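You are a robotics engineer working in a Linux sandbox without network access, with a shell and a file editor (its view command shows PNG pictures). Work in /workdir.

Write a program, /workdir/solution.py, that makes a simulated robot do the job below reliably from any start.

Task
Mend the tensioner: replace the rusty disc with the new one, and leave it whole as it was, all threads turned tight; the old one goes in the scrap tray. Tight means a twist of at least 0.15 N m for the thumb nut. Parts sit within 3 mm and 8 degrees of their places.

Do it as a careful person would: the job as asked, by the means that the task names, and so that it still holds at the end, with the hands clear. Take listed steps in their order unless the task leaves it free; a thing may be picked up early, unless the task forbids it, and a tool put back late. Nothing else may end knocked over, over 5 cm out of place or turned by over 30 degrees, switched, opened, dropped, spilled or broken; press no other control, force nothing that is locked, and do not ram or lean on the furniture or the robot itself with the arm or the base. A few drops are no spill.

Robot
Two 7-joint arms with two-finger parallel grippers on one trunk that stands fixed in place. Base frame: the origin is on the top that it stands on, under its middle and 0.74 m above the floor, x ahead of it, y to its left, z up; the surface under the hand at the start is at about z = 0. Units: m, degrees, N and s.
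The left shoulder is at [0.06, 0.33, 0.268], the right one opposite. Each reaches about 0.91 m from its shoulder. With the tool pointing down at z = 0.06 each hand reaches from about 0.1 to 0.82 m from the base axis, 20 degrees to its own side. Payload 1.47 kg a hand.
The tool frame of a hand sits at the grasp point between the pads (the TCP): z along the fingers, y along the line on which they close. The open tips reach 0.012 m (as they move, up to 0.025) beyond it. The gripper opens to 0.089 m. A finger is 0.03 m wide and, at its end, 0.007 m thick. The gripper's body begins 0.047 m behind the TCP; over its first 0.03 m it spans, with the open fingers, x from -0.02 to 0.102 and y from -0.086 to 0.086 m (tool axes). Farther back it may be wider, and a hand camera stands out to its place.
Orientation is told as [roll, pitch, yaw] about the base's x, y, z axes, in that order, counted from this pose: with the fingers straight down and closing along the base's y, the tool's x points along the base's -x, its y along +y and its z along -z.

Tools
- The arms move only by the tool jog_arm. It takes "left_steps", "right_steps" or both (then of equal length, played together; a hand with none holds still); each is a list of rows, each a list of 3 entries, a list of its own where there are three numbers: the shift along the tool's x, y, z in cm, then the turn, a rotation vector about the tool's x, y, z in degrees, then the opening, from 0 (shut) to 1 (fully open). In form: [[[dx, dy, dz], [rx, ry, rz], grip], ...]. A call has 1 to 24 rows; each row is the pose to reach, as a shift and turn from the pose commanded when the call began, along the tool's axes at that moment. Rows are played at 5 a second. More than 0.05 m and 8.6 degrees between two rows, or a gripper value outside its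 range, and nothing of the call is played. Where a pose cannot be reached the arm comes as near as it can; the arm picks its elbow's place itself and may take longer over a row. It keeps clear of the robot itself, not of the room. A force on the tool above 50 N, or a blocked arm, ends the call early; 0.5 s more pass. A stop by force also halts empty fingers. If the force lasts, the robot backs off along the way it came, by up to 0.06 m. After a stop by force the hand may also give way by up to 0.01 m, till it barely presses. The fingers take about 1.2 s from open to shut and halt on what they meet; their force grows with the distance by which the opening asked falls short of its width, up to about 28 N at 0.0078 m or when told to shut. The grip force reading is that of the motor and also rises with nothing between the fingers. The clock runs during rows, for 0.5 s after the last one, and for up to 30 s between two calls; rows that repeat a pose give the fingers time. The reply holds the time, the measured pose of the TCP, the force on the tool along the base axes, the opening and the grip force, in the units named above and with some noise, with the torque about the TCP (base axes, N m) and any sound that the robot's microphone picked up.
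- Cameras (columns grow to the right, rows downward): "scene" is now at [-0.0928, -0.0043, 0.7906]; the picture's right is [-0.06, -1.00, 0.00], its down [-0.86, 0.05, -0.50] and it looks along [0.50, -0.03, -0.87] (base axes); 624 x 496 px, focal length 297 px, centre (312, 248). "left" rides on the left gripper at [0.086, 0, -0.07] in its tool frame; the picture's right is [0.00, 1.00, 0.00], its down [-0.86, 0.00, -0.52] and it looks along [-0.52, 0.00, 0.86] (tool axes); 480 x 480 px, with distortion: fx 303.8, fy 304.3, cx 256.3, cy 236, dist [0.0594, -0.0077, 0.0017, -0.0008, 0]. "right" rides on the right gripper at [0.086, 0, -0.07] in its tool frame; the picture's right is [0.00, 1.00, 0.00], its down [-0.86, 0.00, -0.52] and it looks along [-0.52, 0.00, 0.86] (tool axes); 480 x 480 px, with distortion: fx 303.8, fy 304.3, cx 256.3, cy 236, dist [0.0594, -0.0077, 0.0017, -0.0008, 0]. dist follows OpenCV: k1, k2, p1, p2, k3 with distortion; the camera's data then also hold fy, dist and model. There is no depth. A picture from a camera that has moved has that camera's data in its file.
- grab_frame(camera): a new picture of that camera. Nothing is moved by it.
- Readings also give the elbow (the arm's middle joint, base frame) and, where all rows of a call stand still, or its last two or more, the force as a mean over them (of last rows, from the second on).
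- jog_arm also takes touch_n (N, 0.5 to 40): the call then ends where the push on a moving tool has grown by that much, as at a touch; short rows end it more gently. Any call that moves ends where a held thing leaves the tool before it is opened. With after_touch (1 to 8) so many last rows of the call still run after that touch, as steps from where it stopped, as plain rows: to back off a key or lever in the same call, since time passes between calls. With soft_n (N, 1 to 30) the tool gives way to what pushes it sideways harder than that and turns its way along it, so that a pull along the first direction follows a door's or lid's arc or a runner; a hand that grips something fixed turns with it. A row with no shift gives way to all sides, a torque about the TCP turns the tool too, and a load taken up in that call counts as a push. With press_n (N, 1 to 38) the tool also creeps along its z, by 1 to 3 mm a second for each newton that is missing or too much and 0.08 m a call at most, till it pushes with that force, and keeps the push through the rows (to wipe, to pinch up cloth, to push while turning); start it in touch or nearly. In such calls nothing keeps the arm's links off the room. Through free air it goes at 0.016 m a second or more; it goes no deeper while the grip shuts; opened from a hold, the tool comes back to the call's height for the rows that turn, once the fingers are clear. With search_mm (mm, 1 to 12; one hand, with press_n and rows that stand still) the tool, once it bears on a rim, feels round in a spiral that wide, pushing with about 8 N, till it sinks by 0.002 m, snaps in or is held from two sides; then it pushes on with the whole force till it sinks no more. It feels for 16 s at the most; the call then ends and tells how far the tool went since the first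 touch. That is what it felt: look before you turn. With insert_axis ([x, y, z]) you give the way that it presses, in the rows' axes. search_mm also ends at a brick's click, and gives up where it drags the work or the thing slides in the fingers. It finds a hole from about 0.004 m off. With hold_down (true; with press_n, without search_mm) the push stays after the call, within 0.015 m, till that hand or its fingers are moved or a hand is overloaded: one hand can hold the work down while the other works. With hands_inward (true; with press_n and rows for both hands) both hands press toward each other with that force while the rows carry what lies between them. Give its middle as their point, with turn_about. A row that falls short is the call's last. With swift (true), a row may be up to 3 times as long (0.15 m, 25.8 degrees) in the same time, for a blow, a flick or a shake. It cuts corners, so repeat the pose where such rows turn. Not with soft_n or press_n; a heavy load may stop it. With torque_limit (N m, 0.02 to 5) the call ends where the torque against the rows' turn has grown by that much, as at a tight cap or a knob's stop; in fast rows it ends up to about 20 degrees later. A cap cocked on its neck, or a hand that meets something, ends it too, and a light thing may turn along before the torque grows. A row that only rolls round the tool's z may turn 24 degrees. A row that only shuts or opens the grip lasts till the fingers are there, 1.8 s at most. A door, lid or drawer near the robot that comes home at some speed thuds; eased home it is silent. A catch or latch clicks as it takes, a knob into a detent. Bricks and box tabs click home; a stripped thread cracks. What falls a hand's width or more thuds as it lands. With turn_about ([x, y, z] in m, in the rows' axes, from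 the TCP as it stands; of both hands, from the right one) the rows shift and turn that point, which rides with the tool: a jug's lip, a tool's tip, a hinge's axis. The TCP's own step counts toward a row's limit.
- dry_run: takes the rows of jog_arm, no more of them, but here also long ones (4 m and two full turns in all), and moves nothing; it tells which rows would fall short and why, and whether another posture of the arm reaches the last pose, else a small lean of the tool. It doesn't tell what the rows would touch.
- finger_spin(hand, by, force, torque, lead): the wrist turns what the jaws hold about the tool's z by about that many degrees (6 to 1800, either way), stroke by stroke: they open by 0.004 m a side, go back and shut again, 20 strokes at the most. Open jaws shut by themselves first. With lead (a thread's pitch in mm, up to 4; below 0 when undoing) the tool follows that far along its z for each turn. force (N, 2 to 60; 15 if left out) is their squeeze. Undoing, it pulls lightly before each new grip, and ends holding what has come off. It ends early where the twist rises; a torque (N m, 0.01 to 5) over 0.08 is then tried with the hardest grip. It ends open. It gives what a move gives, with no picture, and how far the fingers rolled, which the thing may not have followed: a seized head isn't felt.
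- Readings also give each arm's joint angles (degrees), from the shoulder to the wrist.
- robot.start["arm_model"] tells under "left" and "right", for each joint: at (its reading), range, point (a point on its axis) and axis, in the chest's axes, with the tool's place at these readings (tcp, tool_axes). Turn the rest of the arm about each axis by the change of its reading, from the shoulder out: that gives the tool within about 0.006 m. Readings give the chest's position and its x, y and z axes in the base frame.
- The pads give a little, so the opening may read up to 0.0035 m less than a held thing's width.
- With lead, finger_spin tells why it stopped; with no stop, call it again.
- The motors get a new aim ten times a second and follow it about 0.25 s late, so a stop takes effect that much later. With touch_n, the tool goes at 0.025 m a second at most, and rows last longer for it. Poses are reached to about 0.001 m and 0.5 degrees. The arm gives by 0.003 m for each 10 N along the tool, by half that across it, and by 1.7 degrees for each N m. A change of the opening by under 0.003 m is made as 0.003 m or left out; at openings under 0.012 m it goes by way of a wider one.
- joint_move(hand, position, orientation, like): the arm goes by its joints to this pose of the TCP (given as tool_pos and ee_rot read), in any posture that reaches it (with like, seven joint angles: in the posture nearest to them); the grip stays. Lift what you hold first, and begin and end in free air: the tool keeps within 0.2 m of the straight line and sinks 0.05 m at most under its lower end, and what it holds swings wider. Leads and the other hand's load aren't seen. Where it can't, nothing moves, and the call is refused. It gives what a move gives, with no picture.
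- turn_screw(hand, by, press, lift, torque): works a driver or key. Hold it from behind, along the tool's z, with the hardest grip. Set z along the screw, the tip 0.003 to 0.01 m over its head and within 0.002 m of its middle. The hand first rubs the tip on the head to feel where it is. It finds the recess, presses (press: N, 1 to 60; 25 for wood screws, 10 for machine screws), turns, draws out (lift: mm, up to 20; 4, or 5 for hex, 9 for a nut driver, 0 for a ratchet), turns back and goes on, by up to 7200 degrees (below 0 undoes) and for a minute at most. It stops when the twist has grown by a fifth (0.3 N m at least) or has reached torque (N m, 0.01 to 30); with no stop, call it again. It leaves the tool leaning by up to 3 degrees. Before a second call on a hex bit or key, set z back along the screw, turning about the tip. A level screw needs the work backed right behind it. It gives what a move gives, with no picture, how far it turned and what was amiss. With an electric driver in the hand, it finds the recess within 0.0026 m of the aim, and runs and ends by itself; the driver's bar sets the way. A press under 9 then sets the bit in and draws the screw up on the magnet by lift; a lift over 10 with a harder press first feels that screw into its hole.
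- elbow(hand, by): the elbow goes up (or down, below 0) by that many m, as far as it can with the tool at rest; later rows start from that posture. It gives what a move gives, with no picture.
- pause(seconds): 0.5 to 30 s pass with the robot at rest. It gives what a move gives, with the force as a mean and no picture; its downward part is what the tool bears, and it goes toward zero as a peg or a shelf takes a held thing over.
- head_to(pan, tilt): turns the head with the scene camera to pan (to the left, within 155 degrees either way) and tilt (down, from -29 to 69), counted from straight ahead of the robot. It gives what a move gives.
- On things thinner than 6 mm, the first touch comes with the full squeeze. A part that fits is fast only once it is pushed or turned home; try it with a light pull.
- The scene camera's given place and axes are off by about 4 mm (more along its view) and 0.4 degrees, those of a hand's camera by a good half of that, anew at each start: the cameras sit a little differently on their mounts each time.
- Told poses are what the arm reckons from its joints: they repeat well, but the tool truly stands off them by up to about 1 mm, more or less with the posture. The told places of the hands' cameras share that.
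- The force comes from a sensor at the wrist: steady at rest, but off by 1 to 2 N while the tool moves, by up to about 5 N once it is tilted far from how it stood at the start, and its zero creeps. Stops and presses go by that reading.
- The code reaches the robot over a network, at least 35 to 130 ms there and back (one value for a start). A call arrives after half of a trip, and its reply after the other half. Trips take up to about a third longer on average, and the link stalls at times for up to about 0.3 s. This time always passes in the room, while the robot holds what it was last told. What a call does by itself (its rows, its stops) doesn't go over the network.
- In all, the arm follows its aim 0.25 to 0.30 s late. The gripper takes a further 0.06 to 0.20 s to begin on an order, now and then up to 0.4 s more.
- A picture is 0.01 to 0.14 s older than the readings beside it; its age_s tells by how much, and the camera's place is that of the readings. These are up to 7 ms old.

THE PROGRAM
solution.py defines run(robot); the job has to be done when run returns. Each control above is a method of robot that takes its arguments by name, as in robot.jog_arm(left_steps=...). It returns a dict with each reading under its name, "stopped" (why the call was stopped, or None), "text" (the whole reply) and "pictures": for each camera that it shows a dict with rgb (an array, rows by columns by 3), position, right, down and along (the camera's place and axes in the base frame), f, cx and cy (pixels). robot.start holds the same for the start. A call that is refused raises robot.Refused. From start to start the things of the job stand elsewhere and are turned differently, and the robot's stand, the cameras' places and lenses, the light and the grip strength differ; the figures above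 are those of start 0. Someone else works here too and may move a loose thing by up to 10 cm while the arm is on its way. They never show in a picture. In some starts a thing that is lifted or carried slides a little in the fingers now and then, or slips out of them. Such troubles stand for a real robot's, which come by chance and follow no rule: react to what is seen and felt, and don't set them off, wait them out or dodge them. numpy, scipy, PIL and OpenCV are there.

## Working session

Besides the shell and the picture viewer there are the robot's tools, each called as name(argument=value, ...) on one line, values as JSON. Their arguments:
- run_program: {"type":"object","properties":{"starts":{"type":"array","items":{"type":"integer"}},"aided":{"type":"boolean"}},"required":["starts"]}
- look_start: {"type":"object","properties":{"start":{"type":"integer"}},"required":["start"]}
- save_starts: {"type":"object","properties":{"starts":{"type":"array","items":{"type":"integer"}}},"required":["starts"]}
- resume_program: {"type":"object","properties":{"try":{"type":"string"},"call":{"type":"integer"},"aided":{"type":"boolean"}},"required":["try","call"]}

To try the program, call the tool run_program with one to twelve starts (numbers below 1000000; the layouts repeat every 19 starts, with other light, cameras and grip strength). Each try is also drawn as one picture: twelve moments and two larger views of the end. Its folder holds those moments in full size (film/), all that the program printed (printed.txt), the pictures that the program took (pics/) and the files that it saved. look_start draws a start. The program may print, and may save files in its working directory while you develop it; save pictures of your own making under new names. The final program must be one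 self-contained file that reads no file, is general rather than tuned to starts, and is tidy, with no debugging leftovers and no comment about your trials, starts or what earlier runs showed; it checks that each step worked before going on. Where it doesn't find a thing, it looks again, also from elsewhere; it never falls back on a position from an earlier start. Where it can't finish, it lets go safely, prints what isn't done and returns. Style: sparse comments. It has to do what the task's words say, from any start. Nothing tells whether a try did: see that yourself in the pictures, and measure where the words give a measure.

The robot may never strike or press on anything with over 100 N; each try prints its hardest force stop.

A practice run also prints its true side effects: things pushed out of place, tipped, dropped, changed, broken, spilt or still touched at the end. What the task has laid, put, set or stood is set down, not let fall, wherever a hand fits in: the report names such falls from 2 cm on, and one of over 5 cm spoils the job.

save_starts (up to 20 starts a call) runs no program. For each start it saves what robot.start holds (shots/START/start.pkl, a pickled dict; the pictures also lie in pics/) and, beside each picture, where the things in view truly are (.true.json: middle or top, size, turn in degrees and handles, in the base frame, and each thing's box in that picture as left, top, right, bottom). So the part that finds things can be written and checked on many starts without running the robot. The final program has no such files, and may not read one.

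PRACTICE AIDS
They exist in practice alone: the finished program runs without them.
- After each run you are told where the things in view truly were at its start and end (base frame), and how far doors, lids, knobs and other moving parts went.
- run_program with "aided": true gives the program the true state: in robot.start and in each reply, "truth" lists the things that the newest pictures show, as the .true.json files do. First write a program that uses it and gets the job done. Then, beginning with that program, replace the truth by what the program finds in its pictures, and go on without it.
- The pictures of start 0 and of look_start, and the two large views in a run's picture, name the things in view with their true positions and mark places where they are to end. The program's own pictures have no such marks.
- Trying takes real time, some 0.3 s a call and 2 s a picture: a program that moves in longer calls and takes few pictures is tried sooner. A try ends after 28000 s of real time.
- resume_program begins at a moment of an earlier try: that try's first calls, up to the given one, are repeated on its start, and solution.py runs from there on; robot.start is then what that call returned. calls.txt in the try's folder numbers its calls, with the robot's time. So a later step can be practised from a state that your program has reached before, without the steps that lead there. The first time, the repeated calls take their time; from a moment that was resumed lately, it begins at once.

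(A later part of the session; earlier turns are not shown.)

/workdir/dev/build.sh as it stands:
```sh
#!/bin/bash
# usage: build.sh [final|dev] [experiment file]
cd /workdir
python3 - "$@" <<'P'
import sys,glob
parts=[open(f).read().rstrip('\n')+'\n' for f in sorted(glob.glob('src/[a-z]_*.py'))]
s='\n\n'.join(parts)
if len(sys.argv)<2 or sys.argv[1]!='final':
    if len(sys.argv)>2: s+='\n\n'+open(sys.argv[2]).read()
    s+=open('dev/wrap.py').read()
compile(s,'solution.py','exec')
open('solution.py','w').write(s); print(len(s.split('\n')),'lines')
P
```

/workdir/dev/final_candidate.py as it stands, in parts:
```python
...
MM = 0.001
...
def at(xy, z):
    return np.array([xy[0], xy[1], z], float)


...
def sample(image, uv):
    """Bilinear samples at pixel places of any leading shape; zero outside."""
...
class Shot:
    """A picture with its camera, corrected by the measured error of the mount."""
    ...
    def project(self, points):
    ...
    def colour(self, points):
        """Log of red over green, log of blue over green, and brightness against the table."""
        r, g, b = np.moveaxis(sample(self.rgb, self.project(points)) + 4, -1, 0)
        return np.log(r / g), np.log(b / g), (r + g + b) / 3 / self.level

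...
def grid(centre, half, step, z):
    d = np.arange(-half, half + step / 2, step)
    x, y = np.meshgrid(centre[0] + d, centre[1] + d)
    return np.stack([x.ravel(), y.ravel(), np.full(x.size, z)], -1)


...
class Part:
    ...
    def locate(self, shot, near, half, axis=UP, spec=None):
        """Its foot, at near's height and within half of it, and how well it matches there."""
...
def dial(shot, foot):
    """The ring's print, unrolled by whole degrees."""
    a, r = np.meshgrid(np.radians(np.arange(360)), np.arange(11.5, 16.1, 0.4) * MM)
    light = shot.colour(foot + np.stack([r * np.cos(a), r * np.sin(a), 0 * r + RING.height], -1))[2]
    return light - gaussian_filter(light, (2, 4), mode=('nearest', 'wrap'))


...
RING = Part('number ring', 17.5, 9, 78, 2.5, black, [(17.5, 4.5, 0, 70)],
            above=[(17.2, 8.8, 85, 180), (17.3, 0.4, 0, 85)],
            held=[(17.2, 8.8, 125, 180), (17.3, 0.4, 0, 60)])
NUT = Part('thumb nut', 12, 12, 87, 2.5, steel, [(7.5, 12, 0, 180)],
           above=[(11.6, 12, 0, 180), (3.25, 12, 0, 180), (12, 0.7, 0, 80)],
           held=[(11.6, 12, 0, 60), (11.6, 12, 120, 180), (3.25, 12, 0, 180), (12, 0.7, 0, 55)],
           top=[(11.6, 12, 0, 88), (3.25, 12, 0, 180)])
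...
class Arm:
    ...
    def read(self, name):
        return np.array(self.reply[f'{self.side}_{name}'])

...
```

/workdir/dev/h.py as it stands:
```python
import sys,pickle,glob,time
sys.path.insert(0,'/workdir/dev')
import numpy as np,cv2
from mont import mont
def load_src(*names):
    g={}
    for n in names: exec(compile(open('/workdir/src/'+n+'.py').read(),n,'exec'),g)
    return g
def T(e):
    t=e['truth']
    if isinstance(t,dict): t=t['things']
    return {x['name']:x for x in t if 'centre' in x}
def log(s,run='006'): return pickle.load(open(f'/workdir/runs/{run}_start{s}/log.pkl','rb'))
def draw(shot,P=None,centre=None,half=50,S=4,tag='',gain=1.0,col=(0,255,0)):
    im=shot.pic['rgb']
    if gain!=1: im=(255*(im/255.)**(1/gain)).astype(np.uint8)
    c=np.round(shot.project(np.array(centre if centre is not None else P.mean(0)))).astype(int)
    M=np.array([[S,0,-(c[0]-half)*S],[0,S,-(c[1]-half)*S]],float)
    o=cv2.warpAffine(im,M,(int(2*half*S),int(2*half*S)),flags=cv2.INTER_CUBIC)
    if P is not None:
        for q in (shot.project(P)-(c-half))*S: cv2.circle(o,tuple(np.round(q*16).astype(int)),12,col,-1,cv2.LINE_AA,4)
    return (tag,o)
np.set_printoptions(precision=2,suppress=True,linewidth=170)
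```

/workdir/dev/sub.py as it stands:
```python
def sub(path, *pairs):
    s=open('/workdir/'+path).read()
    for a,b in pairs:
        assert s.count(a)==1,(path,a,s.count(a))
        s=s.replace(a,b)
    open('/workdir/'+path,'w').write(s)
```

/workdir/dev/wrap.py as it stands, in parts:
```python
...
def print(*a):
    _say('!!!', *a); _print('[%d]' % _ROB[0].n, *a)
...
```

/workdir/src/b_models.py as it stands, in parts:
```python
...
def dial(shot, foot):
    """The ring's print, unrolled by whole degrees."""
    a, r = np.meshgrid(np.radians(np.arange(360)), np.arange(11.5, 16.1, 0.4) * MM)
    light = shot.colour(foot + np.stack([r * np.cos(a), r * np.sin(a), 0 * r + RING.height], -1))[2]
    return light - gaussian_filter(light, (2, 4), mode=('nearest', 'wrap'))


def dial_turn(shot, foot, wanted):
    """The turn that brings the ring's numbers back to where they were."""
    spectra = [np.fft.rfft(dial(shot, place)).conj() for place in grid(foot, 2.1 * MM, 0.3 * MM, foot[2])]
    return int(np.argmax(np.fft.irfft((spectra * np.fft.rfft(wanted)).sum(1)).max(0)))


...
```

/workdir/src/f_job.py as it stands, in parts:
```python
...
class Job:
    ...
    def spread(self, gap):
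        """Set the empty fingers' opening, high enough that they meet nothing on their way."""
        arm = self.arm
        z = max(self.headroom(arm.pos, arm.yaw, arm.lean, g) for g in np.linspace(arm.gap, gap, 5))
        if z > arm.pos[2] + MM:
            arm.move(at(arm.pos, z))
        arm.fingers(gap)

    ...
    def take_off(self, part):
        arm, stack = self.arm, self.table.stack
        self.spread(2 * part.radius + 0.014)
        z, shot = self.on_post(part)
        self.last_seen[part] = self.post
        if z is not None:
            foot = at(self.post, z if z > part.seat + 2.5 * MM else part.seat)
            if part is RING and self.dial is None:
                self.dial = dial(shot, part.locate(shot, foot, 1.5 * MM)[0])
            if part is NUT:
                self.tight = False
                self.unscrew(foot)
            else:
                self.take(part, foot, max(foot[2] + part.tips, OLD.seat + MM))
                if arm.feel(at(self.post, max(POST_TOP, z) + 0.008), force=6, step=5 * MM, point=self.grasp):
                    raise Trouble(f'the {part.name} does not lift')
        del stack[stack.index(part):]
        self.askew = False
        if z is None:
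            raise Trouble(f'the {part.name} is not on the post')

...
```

View /workdir/v/a.png

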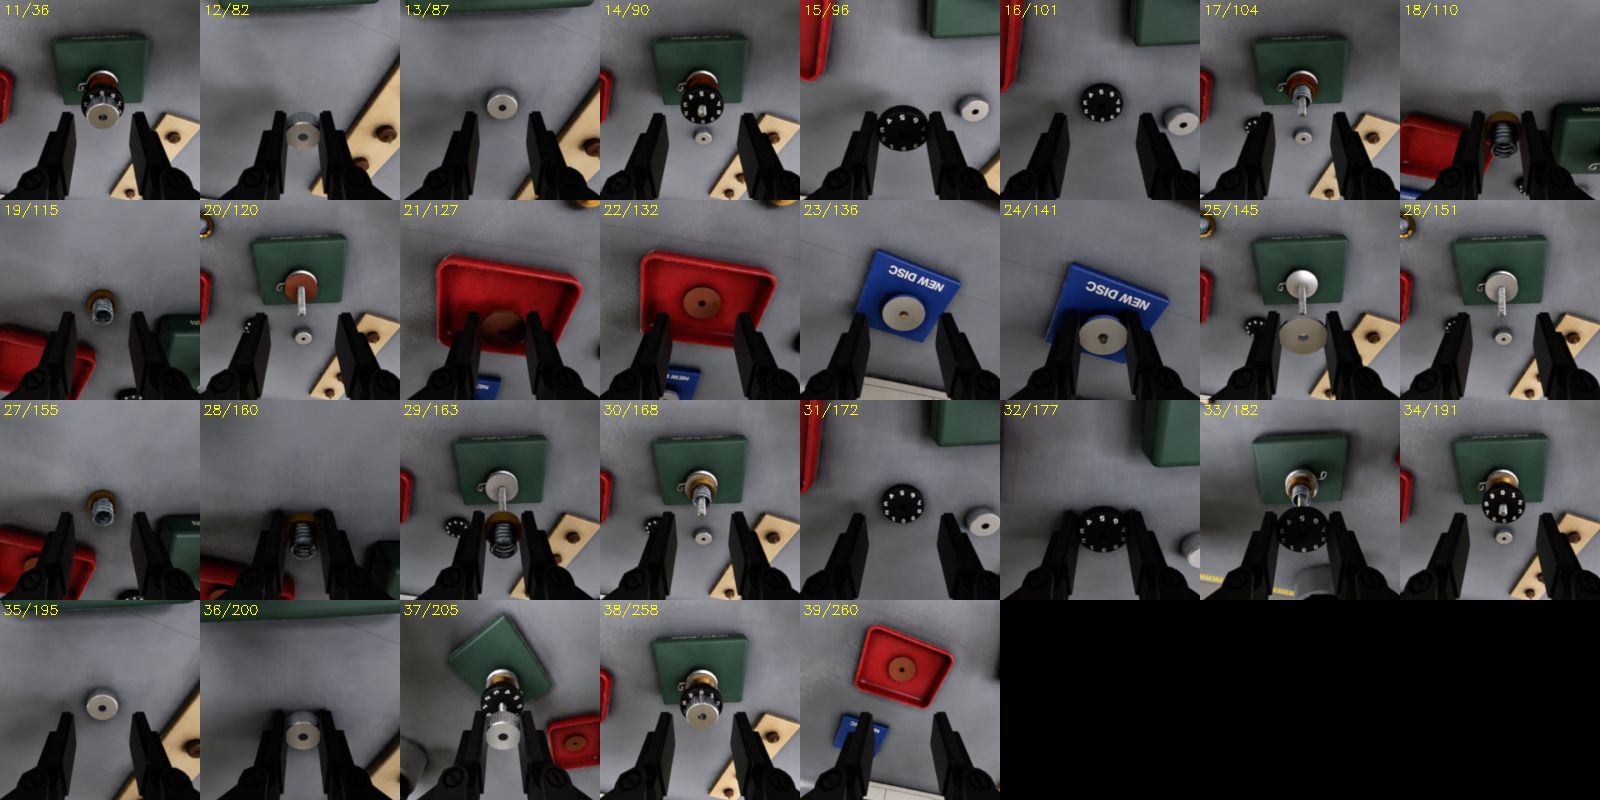

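```bash
cd /workdir && cat dev/pic.py | head -40; ls runs/057_start2032/pics | head -8; cat runs/057_start2032/pics/$(ls runs/057_start2032/pics | grep left.json | tail -1) | head -c 700
```

```text
from h import *
# usage: pic.py RUN START n1 n2 ... [crop half]
g=load_src('a_vision','b_models'); globals().update(g)
def shots_of(run,s):
    L=log(s,run); files=sorted(glob.glob(f'/workdir/runs/{run}_start{s}/pics/*_left.png'))
    files=files[len(files)-len(L):]; out={}
    import json
    for e,f in zip(L,files):
        out[e['n']]=(e,f)
    def get(n):
        e,f=out[n]; p=json.load(open(f[:-4]+'.json')); p['rgb']=cv2.imread(f)[:,:,::-1].copy()
        return Shot(p,e['mount'],e['white'] if e['white'] is not None else 1.0,e['read']['left_finger_gap']),e
    return get,sorted(out)
if __name__=='__main__':
    get,ns=shots_of(sys.argv[1],sys.argv[2])
    items=[]
    for n in sys.argv[3:]:
        n=min(ns,key=lambda k:abs(k-int(n))); sh,e=get(n); items.append((str(n),sh.pic['rgb']))
    mont(items,'/workdir/v/a.png',cols=min(4,len(items)),scale=0.8,rot=False)
000_left.json
000_left.png
000_right.json
000_right.png
000_scene.json
000_scene.png
004_left.json
004_left.png
{"position": [0.2179, -0.0635, 0.2055], "right": [-0.3465, 0.938, -0.0021], "down": [0.8027, 0.2976, 0.5166], "along": [0.4853, 0.1773, -0.8562], "f": 303.8, "cx": 256.3, "cy": 236.0, "fy": 304.3, "dist": [0.0594, -0.0077, 0.0017, -0.0008, 0], "model": "radial", "age_s": 0.112}
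```

```bash
cd /workdir && cat > dev/dialset.py <<'P'
import sys,glob,json,pickle,cv2,numpy as np
from multiprocessing import Pool
sys.path.insert(0,'/workdir/dev'); import final_candidate as S
def one(d):
    fs=sorted(glob.glob(d+'/pics/*_left.png'))[1:]
    if len(fs)<35: return []
    px=cv2.imread(fs[0])[:260,:,::-1].reshape(-1,3)+4.0; white=np.median(px/px.mean(1,keepdims=True),0)
    out=[]
    for i,f in enumerate(fs):
        if i<14 or i>60: continue
        p=json.load(open(f[:-4]+'.json')); r,dn,al=(np.array(p[k]) for k in ('right','down','along'))
        x=-0.857*dn-0.515*al; z=-0.515*dn+0.857*al; tcp=np.array(p['position'])-0.086*x+0.07*z
        if z[2]>-0.99: continue
        kind='post' if abs(tcp[2]-0.135)<0.003 else 'table' if abs(tcp[2]-0.059)<0.004 else None
        if not kind: continue
        p['rgb']=cv2.imread(f)[:,:,::-1].copy(); sh=S.Shot(p,np.zeros(6),white)
        foot,m=S.RING.locate(sh,S.at(tcp,0.078 if kind=='post' else 0),0.006)
        if m<0.5: continue
        if kind=='post' and S.NUT.locate(sh,S.at(foot,0.087),0.003)[1]>0.4: continue
        out.append(dict(d=d,i=i,f=f,kind=kind,white=white,foot=foot,m=m,yaw=np.degrees(np.arctan2(-r[0],r[1]))))
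    return out
if __name__=='__main__':
    ds=[d for d in sorted(glob.glob('/workdir/runs/0[345]*_start*')) if d.split('/')[-1][:3] in ('037','051','052','057')]
    with Pool(4) as P: R=P.map(one,ds)
    pickle.dump(R,open('/workdir/dev/dialset.pkl','wb'))
    print(len(R),[''.join(e['kind'][0] for e in r) for r in R])
P
nproc; time python3 dev/dialset.py
cat > dev/dialev.py <<'P'
import sys,json,pickle,cv2,numpy as np
sys.path.insert(0,'/workdir/dev'); import final_candidate as S
R=pickle.load(open('/workdir/dev/dialset.pkl','rb'))
def shot(e):
    p=json.load(open(e['f'][:-4]+'.json')); p['rgb']=cv2.imread(e['f'])[:,:,::-1].copy(); return S.Shot(p,np.zeros(6),e['white'])
if __name__=='__main__':
    for r in R:
        if not r or r[0]['kind']!='post': continue
        w=S.dial(shot(r[0]),r[0]['foot']); o=[]
        for e in r[1:]:
            if e['kind']!='table': continue
            sh=shot(e); sp=[np.fft.rfft(S.dial(sh,p)).conj() for p in S.grid(e['foot'],2.1e-3,3e-4,0)]
            c=np.fft.irfft((sp*np.fft.rfft(w)).sum(1)).max(0); k=c.argmax(); far=np.abs((np.arange(360)-k+180)%360-180)>18
            o.append('%d:%d/%.2f'%(e['i'],(k+180)%360-180,c[far].max()/c.max()))
        print(r[0]['d'][-4:],*o,end=' | ')
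P
python3 dev/dialev.py
```

```text
2
42 ['pttp', 'pttp', 'pttp', 'pttp', 'pttp', 'pttpt', 'pttp', 'pttp', 'pttp', 'pttp', 'pttp', 'pttp', 'pttp', 'pttp', 'pttp', 'pttp', 'pttp', 'pttp', 'pttp', 'pttp', 'pttp', 'pttp', 'pt', 'pttp', 'pttp', 'pttp', 'pttp', 'pttp', 'pttp', 'pttp', 'pttp', 'pttp', 'pttp', 'pttp', 'pttp', 'pttp', 'pttp', 'pttp', 'pttp', 'pttp', 'pttpp', 'pttp']
1001 16:-1/0.68 31:-1/0.68 | 1002 16:0/0.77 31:0/0.78 | 1003 16:1/0.74 31:1/0.74 | 1004 16:0/0.74 32:0/0.75 | 1005 16:0/0.72 53:3/0.73 | 1006 32:0/0.67 47:0/0.71 59:-27/0.57 | 1007 16:0/0.81 32:0/0.80 | 1008 16:0/0.68 32:0/0.70 | 1009 16:0/0.75 31:0/0.75 | 1010 16:0/0.53 32:0/0.66 | 2001 16:0/0.81 31:0/0.79 | 2002 16:-1/0.75 32:-1/0.75 | 2003 16:0/0.78 31:-1/0.80 | 2004 16:0/0.74 32:0/0.73 | 2005 16:0/0.71 38:0/0.69 | 2006 16:-1/0.69 31:-1/0.70 | 2007 16:0/0.71 31:0/0.69 | 2008 16:179/0.96 31:-180/0.88 | 2009 16:143/0.73 32:143/0.80 | 2010 16:-180/0.95 32:144/0.77 | 2011 16:0/0.72 32:0/0.73 | 2012 16:0/0.78 31:0/0.79 | 2013 16:0/0.71 | 2014 16:0/0.78 31:0/0.77 | 2015 16:4/0.69 31:4/0.68 | 2016 16:0/0.72 32:0/0.71 | 2017 16:0/0.80 32:0/0.80 | 2018 16:0/0.68 34:0/0.67 | 2019 16:0/0.74 31:0/0.76 | 2020 16:1/0.72 31:1/0.68 | 2021 16:-1/0.83 31:-1/0.83 | 2022 16:0/0.75 32:0/0.76 | 2023 16:0/0.83 32:0/0.81 | 2024 16:0/0.69 31:0/0.68 | 2025 16:-5/0.76 31:-5/0.77 | 2026 16:0/0.69 32:0/0.68 | 2027 16:0/0.67 31:0/0.67 | 2028 16:0/0.69 32:0/0.68 | 2029 16:-180/0.85 31:-179/0.84 | 2030 16:0/0.82 31:0/0.81 | 2031 16:0/0.75 32:0/0.76 | 2032 16:0/0.79 31:0/0.78 | 
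real	0m21.919s
user	0m41.765s
sys	0m0.869s
```

```bash
cd /workdir && cat > dev/dialv.py <<'P'
from dialev import *
rows=[]
for r in R:
    if r[0]['d'][-4:] not in sys.argv[1:]: continue
    ims=[];un=[]
    for e in (r[0],r[2]):
        sh=shot(e); c=e['foot']+S.UP*0.009; d=np.linspace(-0.021,0.021,168); x,y=np.meshgrid(d,d)
        ims.append(np.clip(S.sample(sh.rgb,sh.project(c+np.stack([x,-y,0*x],-1)))*1.5,0,255).astype(np.uint8))
        cv2.circle(ims[-1],(84,84),70,(255,0,0),1)
        w=S.dial(sh,e['foot']); un.append(np.dstack([cv2.resize(np.clip(w/w.std()*40+128,0,255).astype(np.uint8),(720,84))]*3))
    rows.append(np.hstack(ims+[np.vstack(un)])); cv2.putText(rows[-1],r[0]['d'][-4:],(2,12),0,0.45,(255,255,0),1)
cv2.imwrite('/workdir/v/a.png',np.vstack(rows)[:,:,::-1])
P
cd dev && python3 dialv.py 2008 2009 2029 2032 2001
```

```text
(no output)
```

View /workdir/v/a.png

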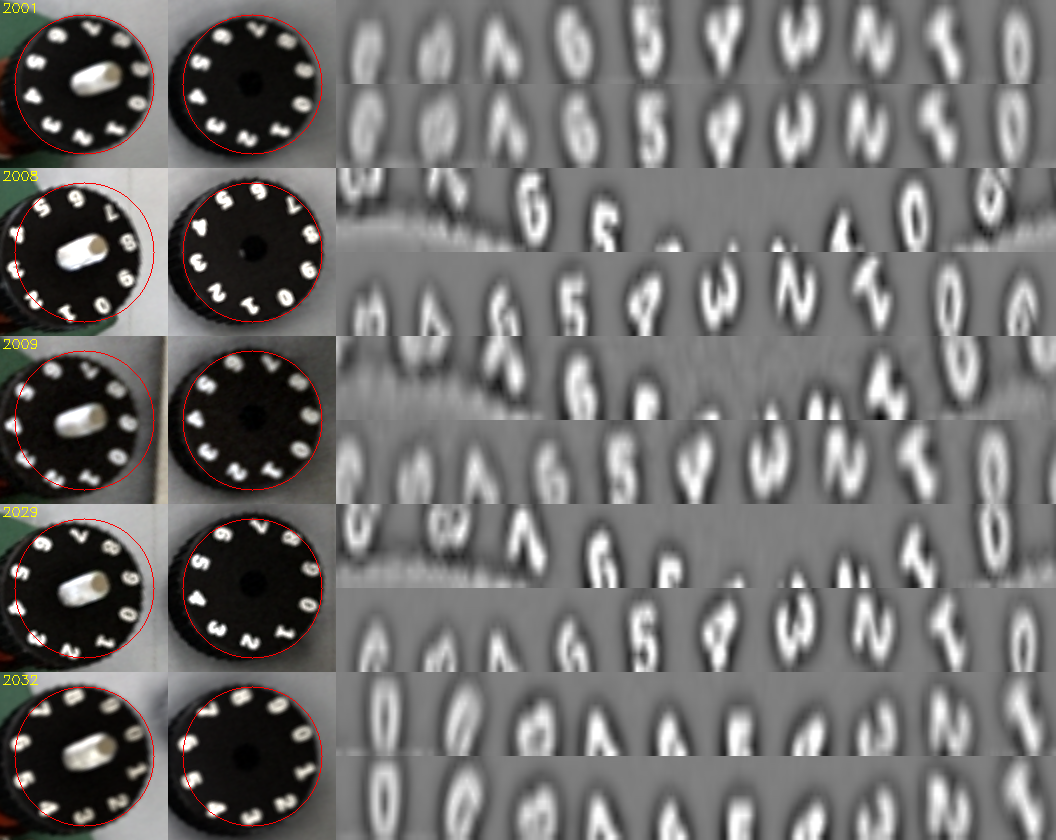

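```bash
cd /workdir && cat > dev/dialev2.py <<'P'
from dialev import *
from final_candidate import dial, grid, MM
def middle(shot, foot, half=4.2*MM):
    for half, step in ((half, 0.6*MM), (0.4*MM, 0.2*MM)):
        feet = grid(foot, half, step, foot[2])
        foot = feet[np.argmax([abs(np.fft.rfft(dial(shot, f).sum(0))[10]) for f in feet])]
    return foot
def turn(sh, foot, w, half):
    sp=[np.fft.rfft(dial(sh,p)).conj() for p in grid(foot,half,3e-4,foot[2])]
    c=np.fft.irfft((sp*np.fft.rfft(w)).sum(1)).max(0); k=c.argmax(); far=np.abs((np.arange(360)-k+180)%360-180)>18
    return (k+180)%360-180, c[far].max()/c.max()
rng=np.random.default_rng(0); W=[]; T=[]; spread=[]
for r in R:
    if not r or r[0]['kind']!='post': continue
    sh=shot(r[0]); f=middle(sh,r[0]['foot'],5.4*MM); w=dial(sh,f); o=[]
    spread+= [np.linalg.norm(middle(sh,f+np.r_[rng.uniform(-3,3,2)*MM,0])-f)/MM for _ in range(3)]
    for e in r[1:]:
        if e['kind']!='table': continue
        sh=shot(e); f=middle(sh,e['foot']); o.append('%d/%.2f'%turn(sh,f,w,0.6*MM))
        spread+= [np.linalg.norm(middle(sh,f+np.r_[rng.uniform(-3,3,2)*MM,0])-f)/MM for _ in range(2)]
        if len(o)==1: W.append((int(r[0]['d'][-4:])%19,w)); T.append((sh,f))
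    print(r[0]['d'][-4:],*o,end=' | ')
print('\ncentre repeatability mm: max',max(spread))
# across runs: consistency of pairwise turns
M=np.array([[turn(sh,f,w,0.6*MM) for sh,f in T] for _,w in W]); A=M[...,0]
wrap=lambda a:(a+180)%360-180
ref=np.array([np.median(wrap(A[i]-A[0])) for i in range(len(A))]); col=np.array([np.median(wrap(A[:,j]-ref)) for j in range(len(A))])
err=np.abs(wrap(A-ref[:,None]-col[None])); print('pairs',err.size,'turn range',A.min(),A.max(),'wrong',(err>10).sum(),'worst ok',err[err<=10].max(),'ratio 99%',np.percentile(M[...,1],[50,99,100]))
P
cd dev && time python3 dialev2.py
```

```text
1001 0/0.69 0/0.72 | 1002 0/0.78 0/0.79 | 1003 1/0.74 1/0.72 | 1004 0/0.73 0/0.76 | 1005 0/0.69 3/0.73 | 1006 0/0.65 0/0.65 -26/0.52 | 1007 0/0.83 0/0.80 | 1008 0/0.67 0/0.69 | 1009 0/0.78 0/0.77 | 1010 0/0.63 0/0.59 | 2001 0/0.83 0/0.82 | 2002 -1/0.77 -1/0.76 | 2003 -1/0.79 -1/0.81 | 2004 0/0.76 0/0.77 | 2005 0/0.70 0/0.69 | 2006 -1/0.68 -1/0.68 | 2007 0/0.73 0/0.72 | 2008 -1/0.70 -1/0.72 | 2009 -1/0.82 -1/0.81 | 2010 0/0.75 0/0.76 | 2011 0/0.70 0/0.71 | 2012 0/0.79 0/0.78 | 2013 0/0.65 | 2014 0/0.79 0/0.78 | 2015 4/0.70 4/0.68 | 2016 0/0.75 0/0.72 | 2017 0/0.81 0/0.81 | 2018 0/0.68 0/0.66 | 2019 0/0.76 0/0.78 | 2020 1/0.73 1/0.67 | 2021 -1/0.75 0/0.75 | 2022 0/0.76 0/0.77 | 2023 0/0.84 0/0.83 | 2024 0/0.68 0/0.68 | 2025 -5/0.77 -5/0.77 | 2026 0/0.69 0/0.68 | 2027 -1/0.67 0/0.63 | 2028 0/0.75 0/0.73 | 2029 0/0.71 0/0.71 | 2030 0/0.85 0/0.84 | 2031 0/0.75 0/0.76 | 2032 0/0.77 0/0.77 | 
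centre repeatability mm: max 0.3916298606045719
pairs 1764 turn range -177.0 176.0 wrong 30 worst ok 1.0 ratio 99% [0.79747012 0.9842504  0.99923182]
real	1m9.649s
user	1m9.393s
sys	0m0.243s
```

```bash
cd /workdir && cat > dev/dialev3.py <<'P'
from dialev import *
from final_candidate import grid, MM, RING, gaussian_filter
import final_candidate as S
def middle(shot, foot, half=4.2*MM):
    for half, step in ((half, 0.6*MM), (0.4*MM, 0.2*MM)):
        feet = grid(foot, half, step, foot[2])
        foot = feet[np.argmax([abs(np.fft.rfft(S.dial(shot, f).sum(0))[10]) for f in feet])]
    return foot
def raw(shot, foot):
    a, r = np.meshgrid(np.radians(np.arange(360)), np.arange(11.5, 16.1, 0.4) * MM)
    return shot.colour(foot + np.stack([r * np.cos(a), r * np.sin(a), 0 * r + RING.height], -1))[2]
P=[]
for r in R:
    if not r or r[0]['kind']!='post': continue
    a,b=shot(r[0]),shot(r[1]); fa,fb=middle(a,r[0]['foot'],5.4*MM),middle(b,r[1]['foot'])
    P.append((raw(a,fa),[raw(b,p) for p in grid(fb,0.6*MM,0.3*MM,0)]))
wrap=lambda a:(a+180)%360-180
def mk(s,norm,sq):
    def f(l):
        l=np.sqrt(l) if sq else l
        d=l-gaussian_filter(l,s,mode=('nearest','wrap'))
        return d/np.sqrt(gaussian_filter((d*d).mean(0),norm,mode='wrap')) if norm else d
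    return f
for s in ((2,4),(1.5,3),(1,2)):
  for norm in (0,20):
   for sq in (0,1):
    f=mk(s,norm,sq); W=[np.fft.rfft(f(a)) for a,_ in P]; T=[np.array([np.fft.rfft(f(x)).conj() for x in b]) for _,b in P]
    C=np.array([[np.fft.irfft((t*w).sum(1)).max(0) for t in T] for w in W]); A=wrap(C.argmax(2))
    far=np.abs(wrap(np.arange(360)-A[...,None]))>18; ratio=(C*far).max(2)/C.max(2)
    ref=np.array([np.median(wrap(A[i]-A[0])) for i in range(len(A))]); col=np.array([np.median(wrap(A[:,j]-ref)) for j in range(len(A))])
    err=np.abs(wrap(A-ref[:,None]-col[None])); print(s,norm,sq,'wrong',(err>10).sum(),'same-run wrong',(np.abs(np.diag(A))>10).sum(),'worst ok',err[err<=10].max(),'ratio',np.percentile(ratio,[50,99,100]).round(2),'same-run',np.diag(ratio).max().round(2))
P
cd dev && time python3 dialev3.py
```

```text
(2, 4) 0 0 wrong 30 same-run wrong 0 worst ok 1.0 ratio [0.8  0.98 1.  ] same-run 0.85
(2, 4) 0 1 wrong 13 same-run wrong 0 worst ok 1.0 ratio [0.84 0.98 1.  ] same-run 0.88
(2, 4) 20 0 wrong 39 same-run wrong 0 worst ok 1.0 ratio [0.82 0.99 1.  ] same-run 0.89
(2, 4) 20 1 wrong 13 same-run wrong 0 worst ok 1.0 ratio [0.85 0.98 1.  ] same-run 0.9
(1.5, 3) 0 0 wrong 50 same-run wrong 0 worst ok 1.0 ratio [0.75 0.98 1.  ] same-run 0.81
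(1.5, 3) 0 1 wrong 22 same-run wrong 0 worst ok 1.0 ratio [0.8  0.98 1.  ] same-run 0.85
(1.5, 3) 20 0 wrong 68 same-run wrong 0 worst ok 1.0 ratio [0.77 0.99 1.  ] same-run 0.86
(1.5, 3) 20 1 wrong 23 same-run wrong 0 worst ok 1.0 ratio [0.81 0.98 1.  ] same-run 0.87
(1, 2) 0 0 wrong 70 same-run wrong 0 worst ok 1.0 ratio [0.7  0.98 1.  ] same-run 0.76
(1, 2) 0 1 wrong 37 same-run wrong 0 worst ok 1.0 ratio [0.76 0.98 1.  ] same-run 0.83
(1, 2) 20 0 wrong 93 same-run wrong 0 worst ok 1.0 ratio [0.72 0.98 1.  ] same-run 0.82
(1, 2) 20 1 wrong 34 same-run wrong 0 worst ok 1.0 ratio [0.77 0.99 1.  ] same-run 0.85
real	0m15.615s
user	0m15.701s
sys	0m0.111s
```

```bash
cd /workdir/dev && python3 - <<'P'
s=open('dialev3.py').read()
s=s[:s.index('def mk(')]+'''
def mk(s,p,sm,comb):
    def f(l):
        l=np.log(l+0.15) if p==0 else l**p
        if sm: l=gaussian_filter(l,(sm/2,sm),mode=('nearest','wrap'))
        d=l-gaussian_filter(l,s,mode=('nearest','wrap'))
        d=d-comb*np.tile(d.reshape(len(d),10,36).mean(1),10)
        return d/np.linalg.norm(d)
    return f
for s in ((2,4),(4,10)):
  for p in (0.5,0):
   for sm,comb in ((0,0),(1.2,0),(0,1),(1.2,1)):
    f=mk(s,p,sm,comb); W=[np.fft.rfft(f(a)) for a,_ in P]; T=[np.array([np.fft.rfft(f(x)).conj() for x in b]) for _,b in P]
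    C=np.array([[np.fft.irfft((t*w).sum(1)).max(0) for t in T] for w in W]); A=wrap(C.argmax(2))
    far=np.abs(wrap(np.arange(360)-A[...,None]))>18; ratio=(C*far).max(2)/C.max(2)
    ref=np.array([np.median(wrap(A[i]-A[0])) for i in range(len(A))]); col=np.array([np.median(wrap(A[:,j]-ref)) for j in range(len(A))])
    err=np.abs(wrap(A-ref[:,None]-col[None])); print(s,p,sm,comb,'wrong',(err>10).sum(),(np.abs(np.diag(A))>10).sum(),'worst ok',err[err<=10].max(),'ratio',np.percentile(ratio,[50,99,100]).round(2),'same',np.diag(ratio).max().round(2))
'''
open('dialev4.py','w').write(s)
P
python3 dialev4.py
```

```text
(2, 4) 0.5 0 0 wrong 13 0 worst ok 1.0 ratio [0.84 0.98 1.  ] same 0.88
(2, 4) 0.5 1.2 0 wrong 9 0 worst ok 1.0 ratio [0.87 0.98 1.  ] same 0.9
(2, 4) 0.5 0 1 wrong 14 0 worst ok 1.0 ratio [0.62 0.92 1.  ] same 0.65
(2, 4) 0.5 1.2 1 wrong 8 0 worst ok 1.0 ratio [0.65 0.9  0.99] same 0.68
(2, 4) 0 0 0 wrong 6 0 worst ok 1.0 ratio [0.86 0.97 1.  ] same 0.89
(2, 4) 0 1.2 0 wrong 4 0 worst ok 1.0 ratio [0.88 0.97 1.  ] same 0.91
(2, 4) 0 0 1 wrong 4 0 worst ok 3.0 ratio [0.65 0.91 1.  ] same 0.68
(2, 4) 0 1.2 1 wrong 3 0 worst ok 1.0 ratio [0.67 0.91 0.98] same 0.71
(4, 10) 0.5 0 0 wrong 2 0 worst ok 1.0 ratio [0.94 0.98 1.  ] same 0.96
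(4, 10) 0.5 1.2 0 wrong 0 0 worst ok 1.0 ratio [0.95 0.98 0.99] same 0.96
(4, 10) 0.5 0 1 wrong 1 0 worst ok 1.0 ratio [0.68 0.89 1.  ] same 0.73
(4, 10) 0.5 1.2 1 wrong 1 0 worst ok 1.0 ratio [0.71 0.86 0.99] same 0.75
(4, 10) 0 0 0 wrong 0 0 worst ok 1.0 ratio [0.95 0.98 1.  ] same 0.96
(4, 10) 0 1.2 0 wrong 0 0 worst ok 1.0 ratio [0.95 0.98 0.99] same 0.97
(4, 10) 0 0 1 wrong 1 0 worst ok 1.0 ratio [0.71 0.89 0.98] same 0.77
(4, 10) 0 1.2 1 wrong 1 0 worst ok 1.0 ratio [0.73 0.87 0.99] same 0.79
```

```bash
cd /workdir && python3 - <<'P'
import sys; sys.path.insert(0,'/workdir/dev')
from sub import sub
sub('src/b_models.py',
("""    light = shot.colour(foot + np.stack([r * np.cos(a), r * np.sin(a), 0 * r + RING.height], -1))[2]
    return light - gaussian_filter(light, (2, 4), mode=('nearest', 'wrap'))
""",
'''    light = np.log(shot.colour(foot + np.stack([r * np.cos(a), r * np.sin(a), 0 * r + RING.height], -1))[2] + 0.15)
    light -= gaussian_filter(light, (4, 10), mode=('nearest', 'wrap'))
    return light / (np.linalg.norm(light) + 1e-9)


def dial_foot(shot, foot):
    """The place near foot round which the ring's ten digits stand most evenly."""
    for half, step in ((4.2 * MM, 0.6 * MM), (0.4 * MM, 0.2 * MM)):
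        feet = grid(foot, half, step, foot[2])
        foot = feet[np.argmax([abs(np.fft.rfft(dial(shot, place).sum(0))[10]) for place in feet])]
    return foot
'''),
("""    spectra = [np.fft.rfft(dial(shot, place)).conj() for place in grid(foot, 2.1 * MM, 0.3 * MM, foot[2])]
""",
"""    feet = grid(dial_foot(shot, foot), 0.6 * MM, 0.3 * MM, foot[2])
    spectra = [np.fft.rfft(dial(shot, place)).conj() for place in feet]
"""))
sub('src/f_job.py',("self.dial = dial(shot, part.locate(shot, foot, 1.5 * MM)[0])","self.dial = dial(shot, dial_foot(shot, foot))"))
P
bash dev/build.sh final && awk 'length>120' solution.py | wc -l && cat > dev/dialev5.py <<'P'
from dialev import *
sys.path.insert(0,'/workdir'); import solution as N
MM=1e-3; rng=np.random.default_rng(1); W=[];T=[];spread=[];same=[]
for r in R:
    if not r or r[0]['kind']!='post': continue
    a=shot(r[0]); fa=N.dial_foot(a,N.dial_foot(a,r[0]['foot']))
    jit=lambda f:f+np.r_[rng.uniform(-3,3,2)*MM,0]
    g=N.dial_foot(a,jit(fa)); spread.append(np.linalg.norm(g-fa)/MM); w=N.dial(a,g); W.append(np.fft.rfft(w))
    for k,e in enumerate(e for e in r[1:] if e['kind']=='table'):
        b=shot(e); fb=N.dial_foot(b,e['foot']); same.append((N.dial_turn(b,jit(fb),w)+180)%360-180)
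        if k==0: T.append(np.array([np.fft.rfft(N.dial(b,p)).conj() for p in N.grid(fb,0.6*MM,0.3*MM,0)]))
wrap=lambda a:(a+180)%360-180
A=wrap(np.array([[np.fft.irfft((t*w).sum(1)).max(0).argmax() for t in T] for w in W]))
ref=np.array([np.median(wrap(A[i]-A[0])) for i in range(len(A))]); col=np.array([np.median(wrap(A[:,j]-ref)) for j in range(len(A))])
err=np.abs(wrap(A-ref[:,None]-col[None])); print('cross pairs',err.size,'wrong',(err>10).sum(),'worst ok',err[err<=10].max()); print('same run',len(same),sorted(set(same)),'centre spread',max(spread))
P
cd dev && time python3 dialev5.py
```

```text
1564 lines
0
cross pairs 1764 wrong 1 worst ok 1.0
same run 84 [-27, -5, -1, 0, 1, 3, 4] centre spread 0.22584100644628116
real	0m39.587s
user	0m39.686s
sys	0m0.084s
```

```bash
cd /workdir && cp solution.py dev/final_candidate2.py && md5sum solution.py && diff dev/final_candidate.py solution.py | grep -c '^[<>]'
```

```text
efc478003f6c0c6a4c95674ddaf0a0e8  solution.py
18
```

run_program(starts=[2032], aided=false)

```text
start 2032: the program ran to its end; ended at 440 s after 255 calls; force stops 0; side effects: none; picture: runs/058_start2032/film.png
truly, at the start (base frame, m): tensioner block middle [0.215, 0.118, 0.048], turned -68.0 degrees; new disc middle [0.429, -0.053, 0.019], turned -92.0 degrees; number ring middle [0.215, 0.118, 0.082], turned -68.0 degrees; thumb nut middle [0.215, 0.118, 0.093], turned -68.0 degrees; scrap tray top [0.298, -0.033, 0.004], turned -90.0 degrees; spare disc holder middle [0.429, -0.053, 0.013], turned -92.0 degrees; tensioner leaflet middle [0.626, 0.128, 0.133], turned -88.0 degrees; scrap tray middle [0.298, -0.033, 0.009], turned -90.0 degrees; short frame clamp middle [0.288, 0.762, 0.007], turned -70.0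 degrees; border frame middle [0.313, 0.587, 0.018], turned -90.0 degrees; parts board middle [0.358, 0.257, 0.013], turned 0.0 degrees; long frame clamp middle [0.428, 0.762, 0.007], turned 4.0 degrees; patchwork strip middle [0.453, 0.587, 0.027], turned -90.0 degrees
truly, at the end (base frame, m): tensioner block middle [0.215, 0.118, 0.048], turned -68.0 degrees; number ring middle [0.215, 0.118, 0.082], turned -68.0 degrees; thumb nut middle [0.215, 0.118, 0.093], turned -176.0 degrees; rusty disc middle [0.297, -0.034, 0.007], turned -77.0 degrees; scrap tray top [0.298, -0.033, 0.004], turned -90.0 degrees; scrap tray middle [0.298, -0.033, 0.009], turned -90.0 degrees; spare disc holder middle [0.429, -0.053, 0.013], turned -92.0 degrees; tensioner leaflet middle [0.626, 0.128, 0.133], turned -88.0 degrees; parts board middle [0.358, 0.257, 0.013], turned 0.0 degrees
```

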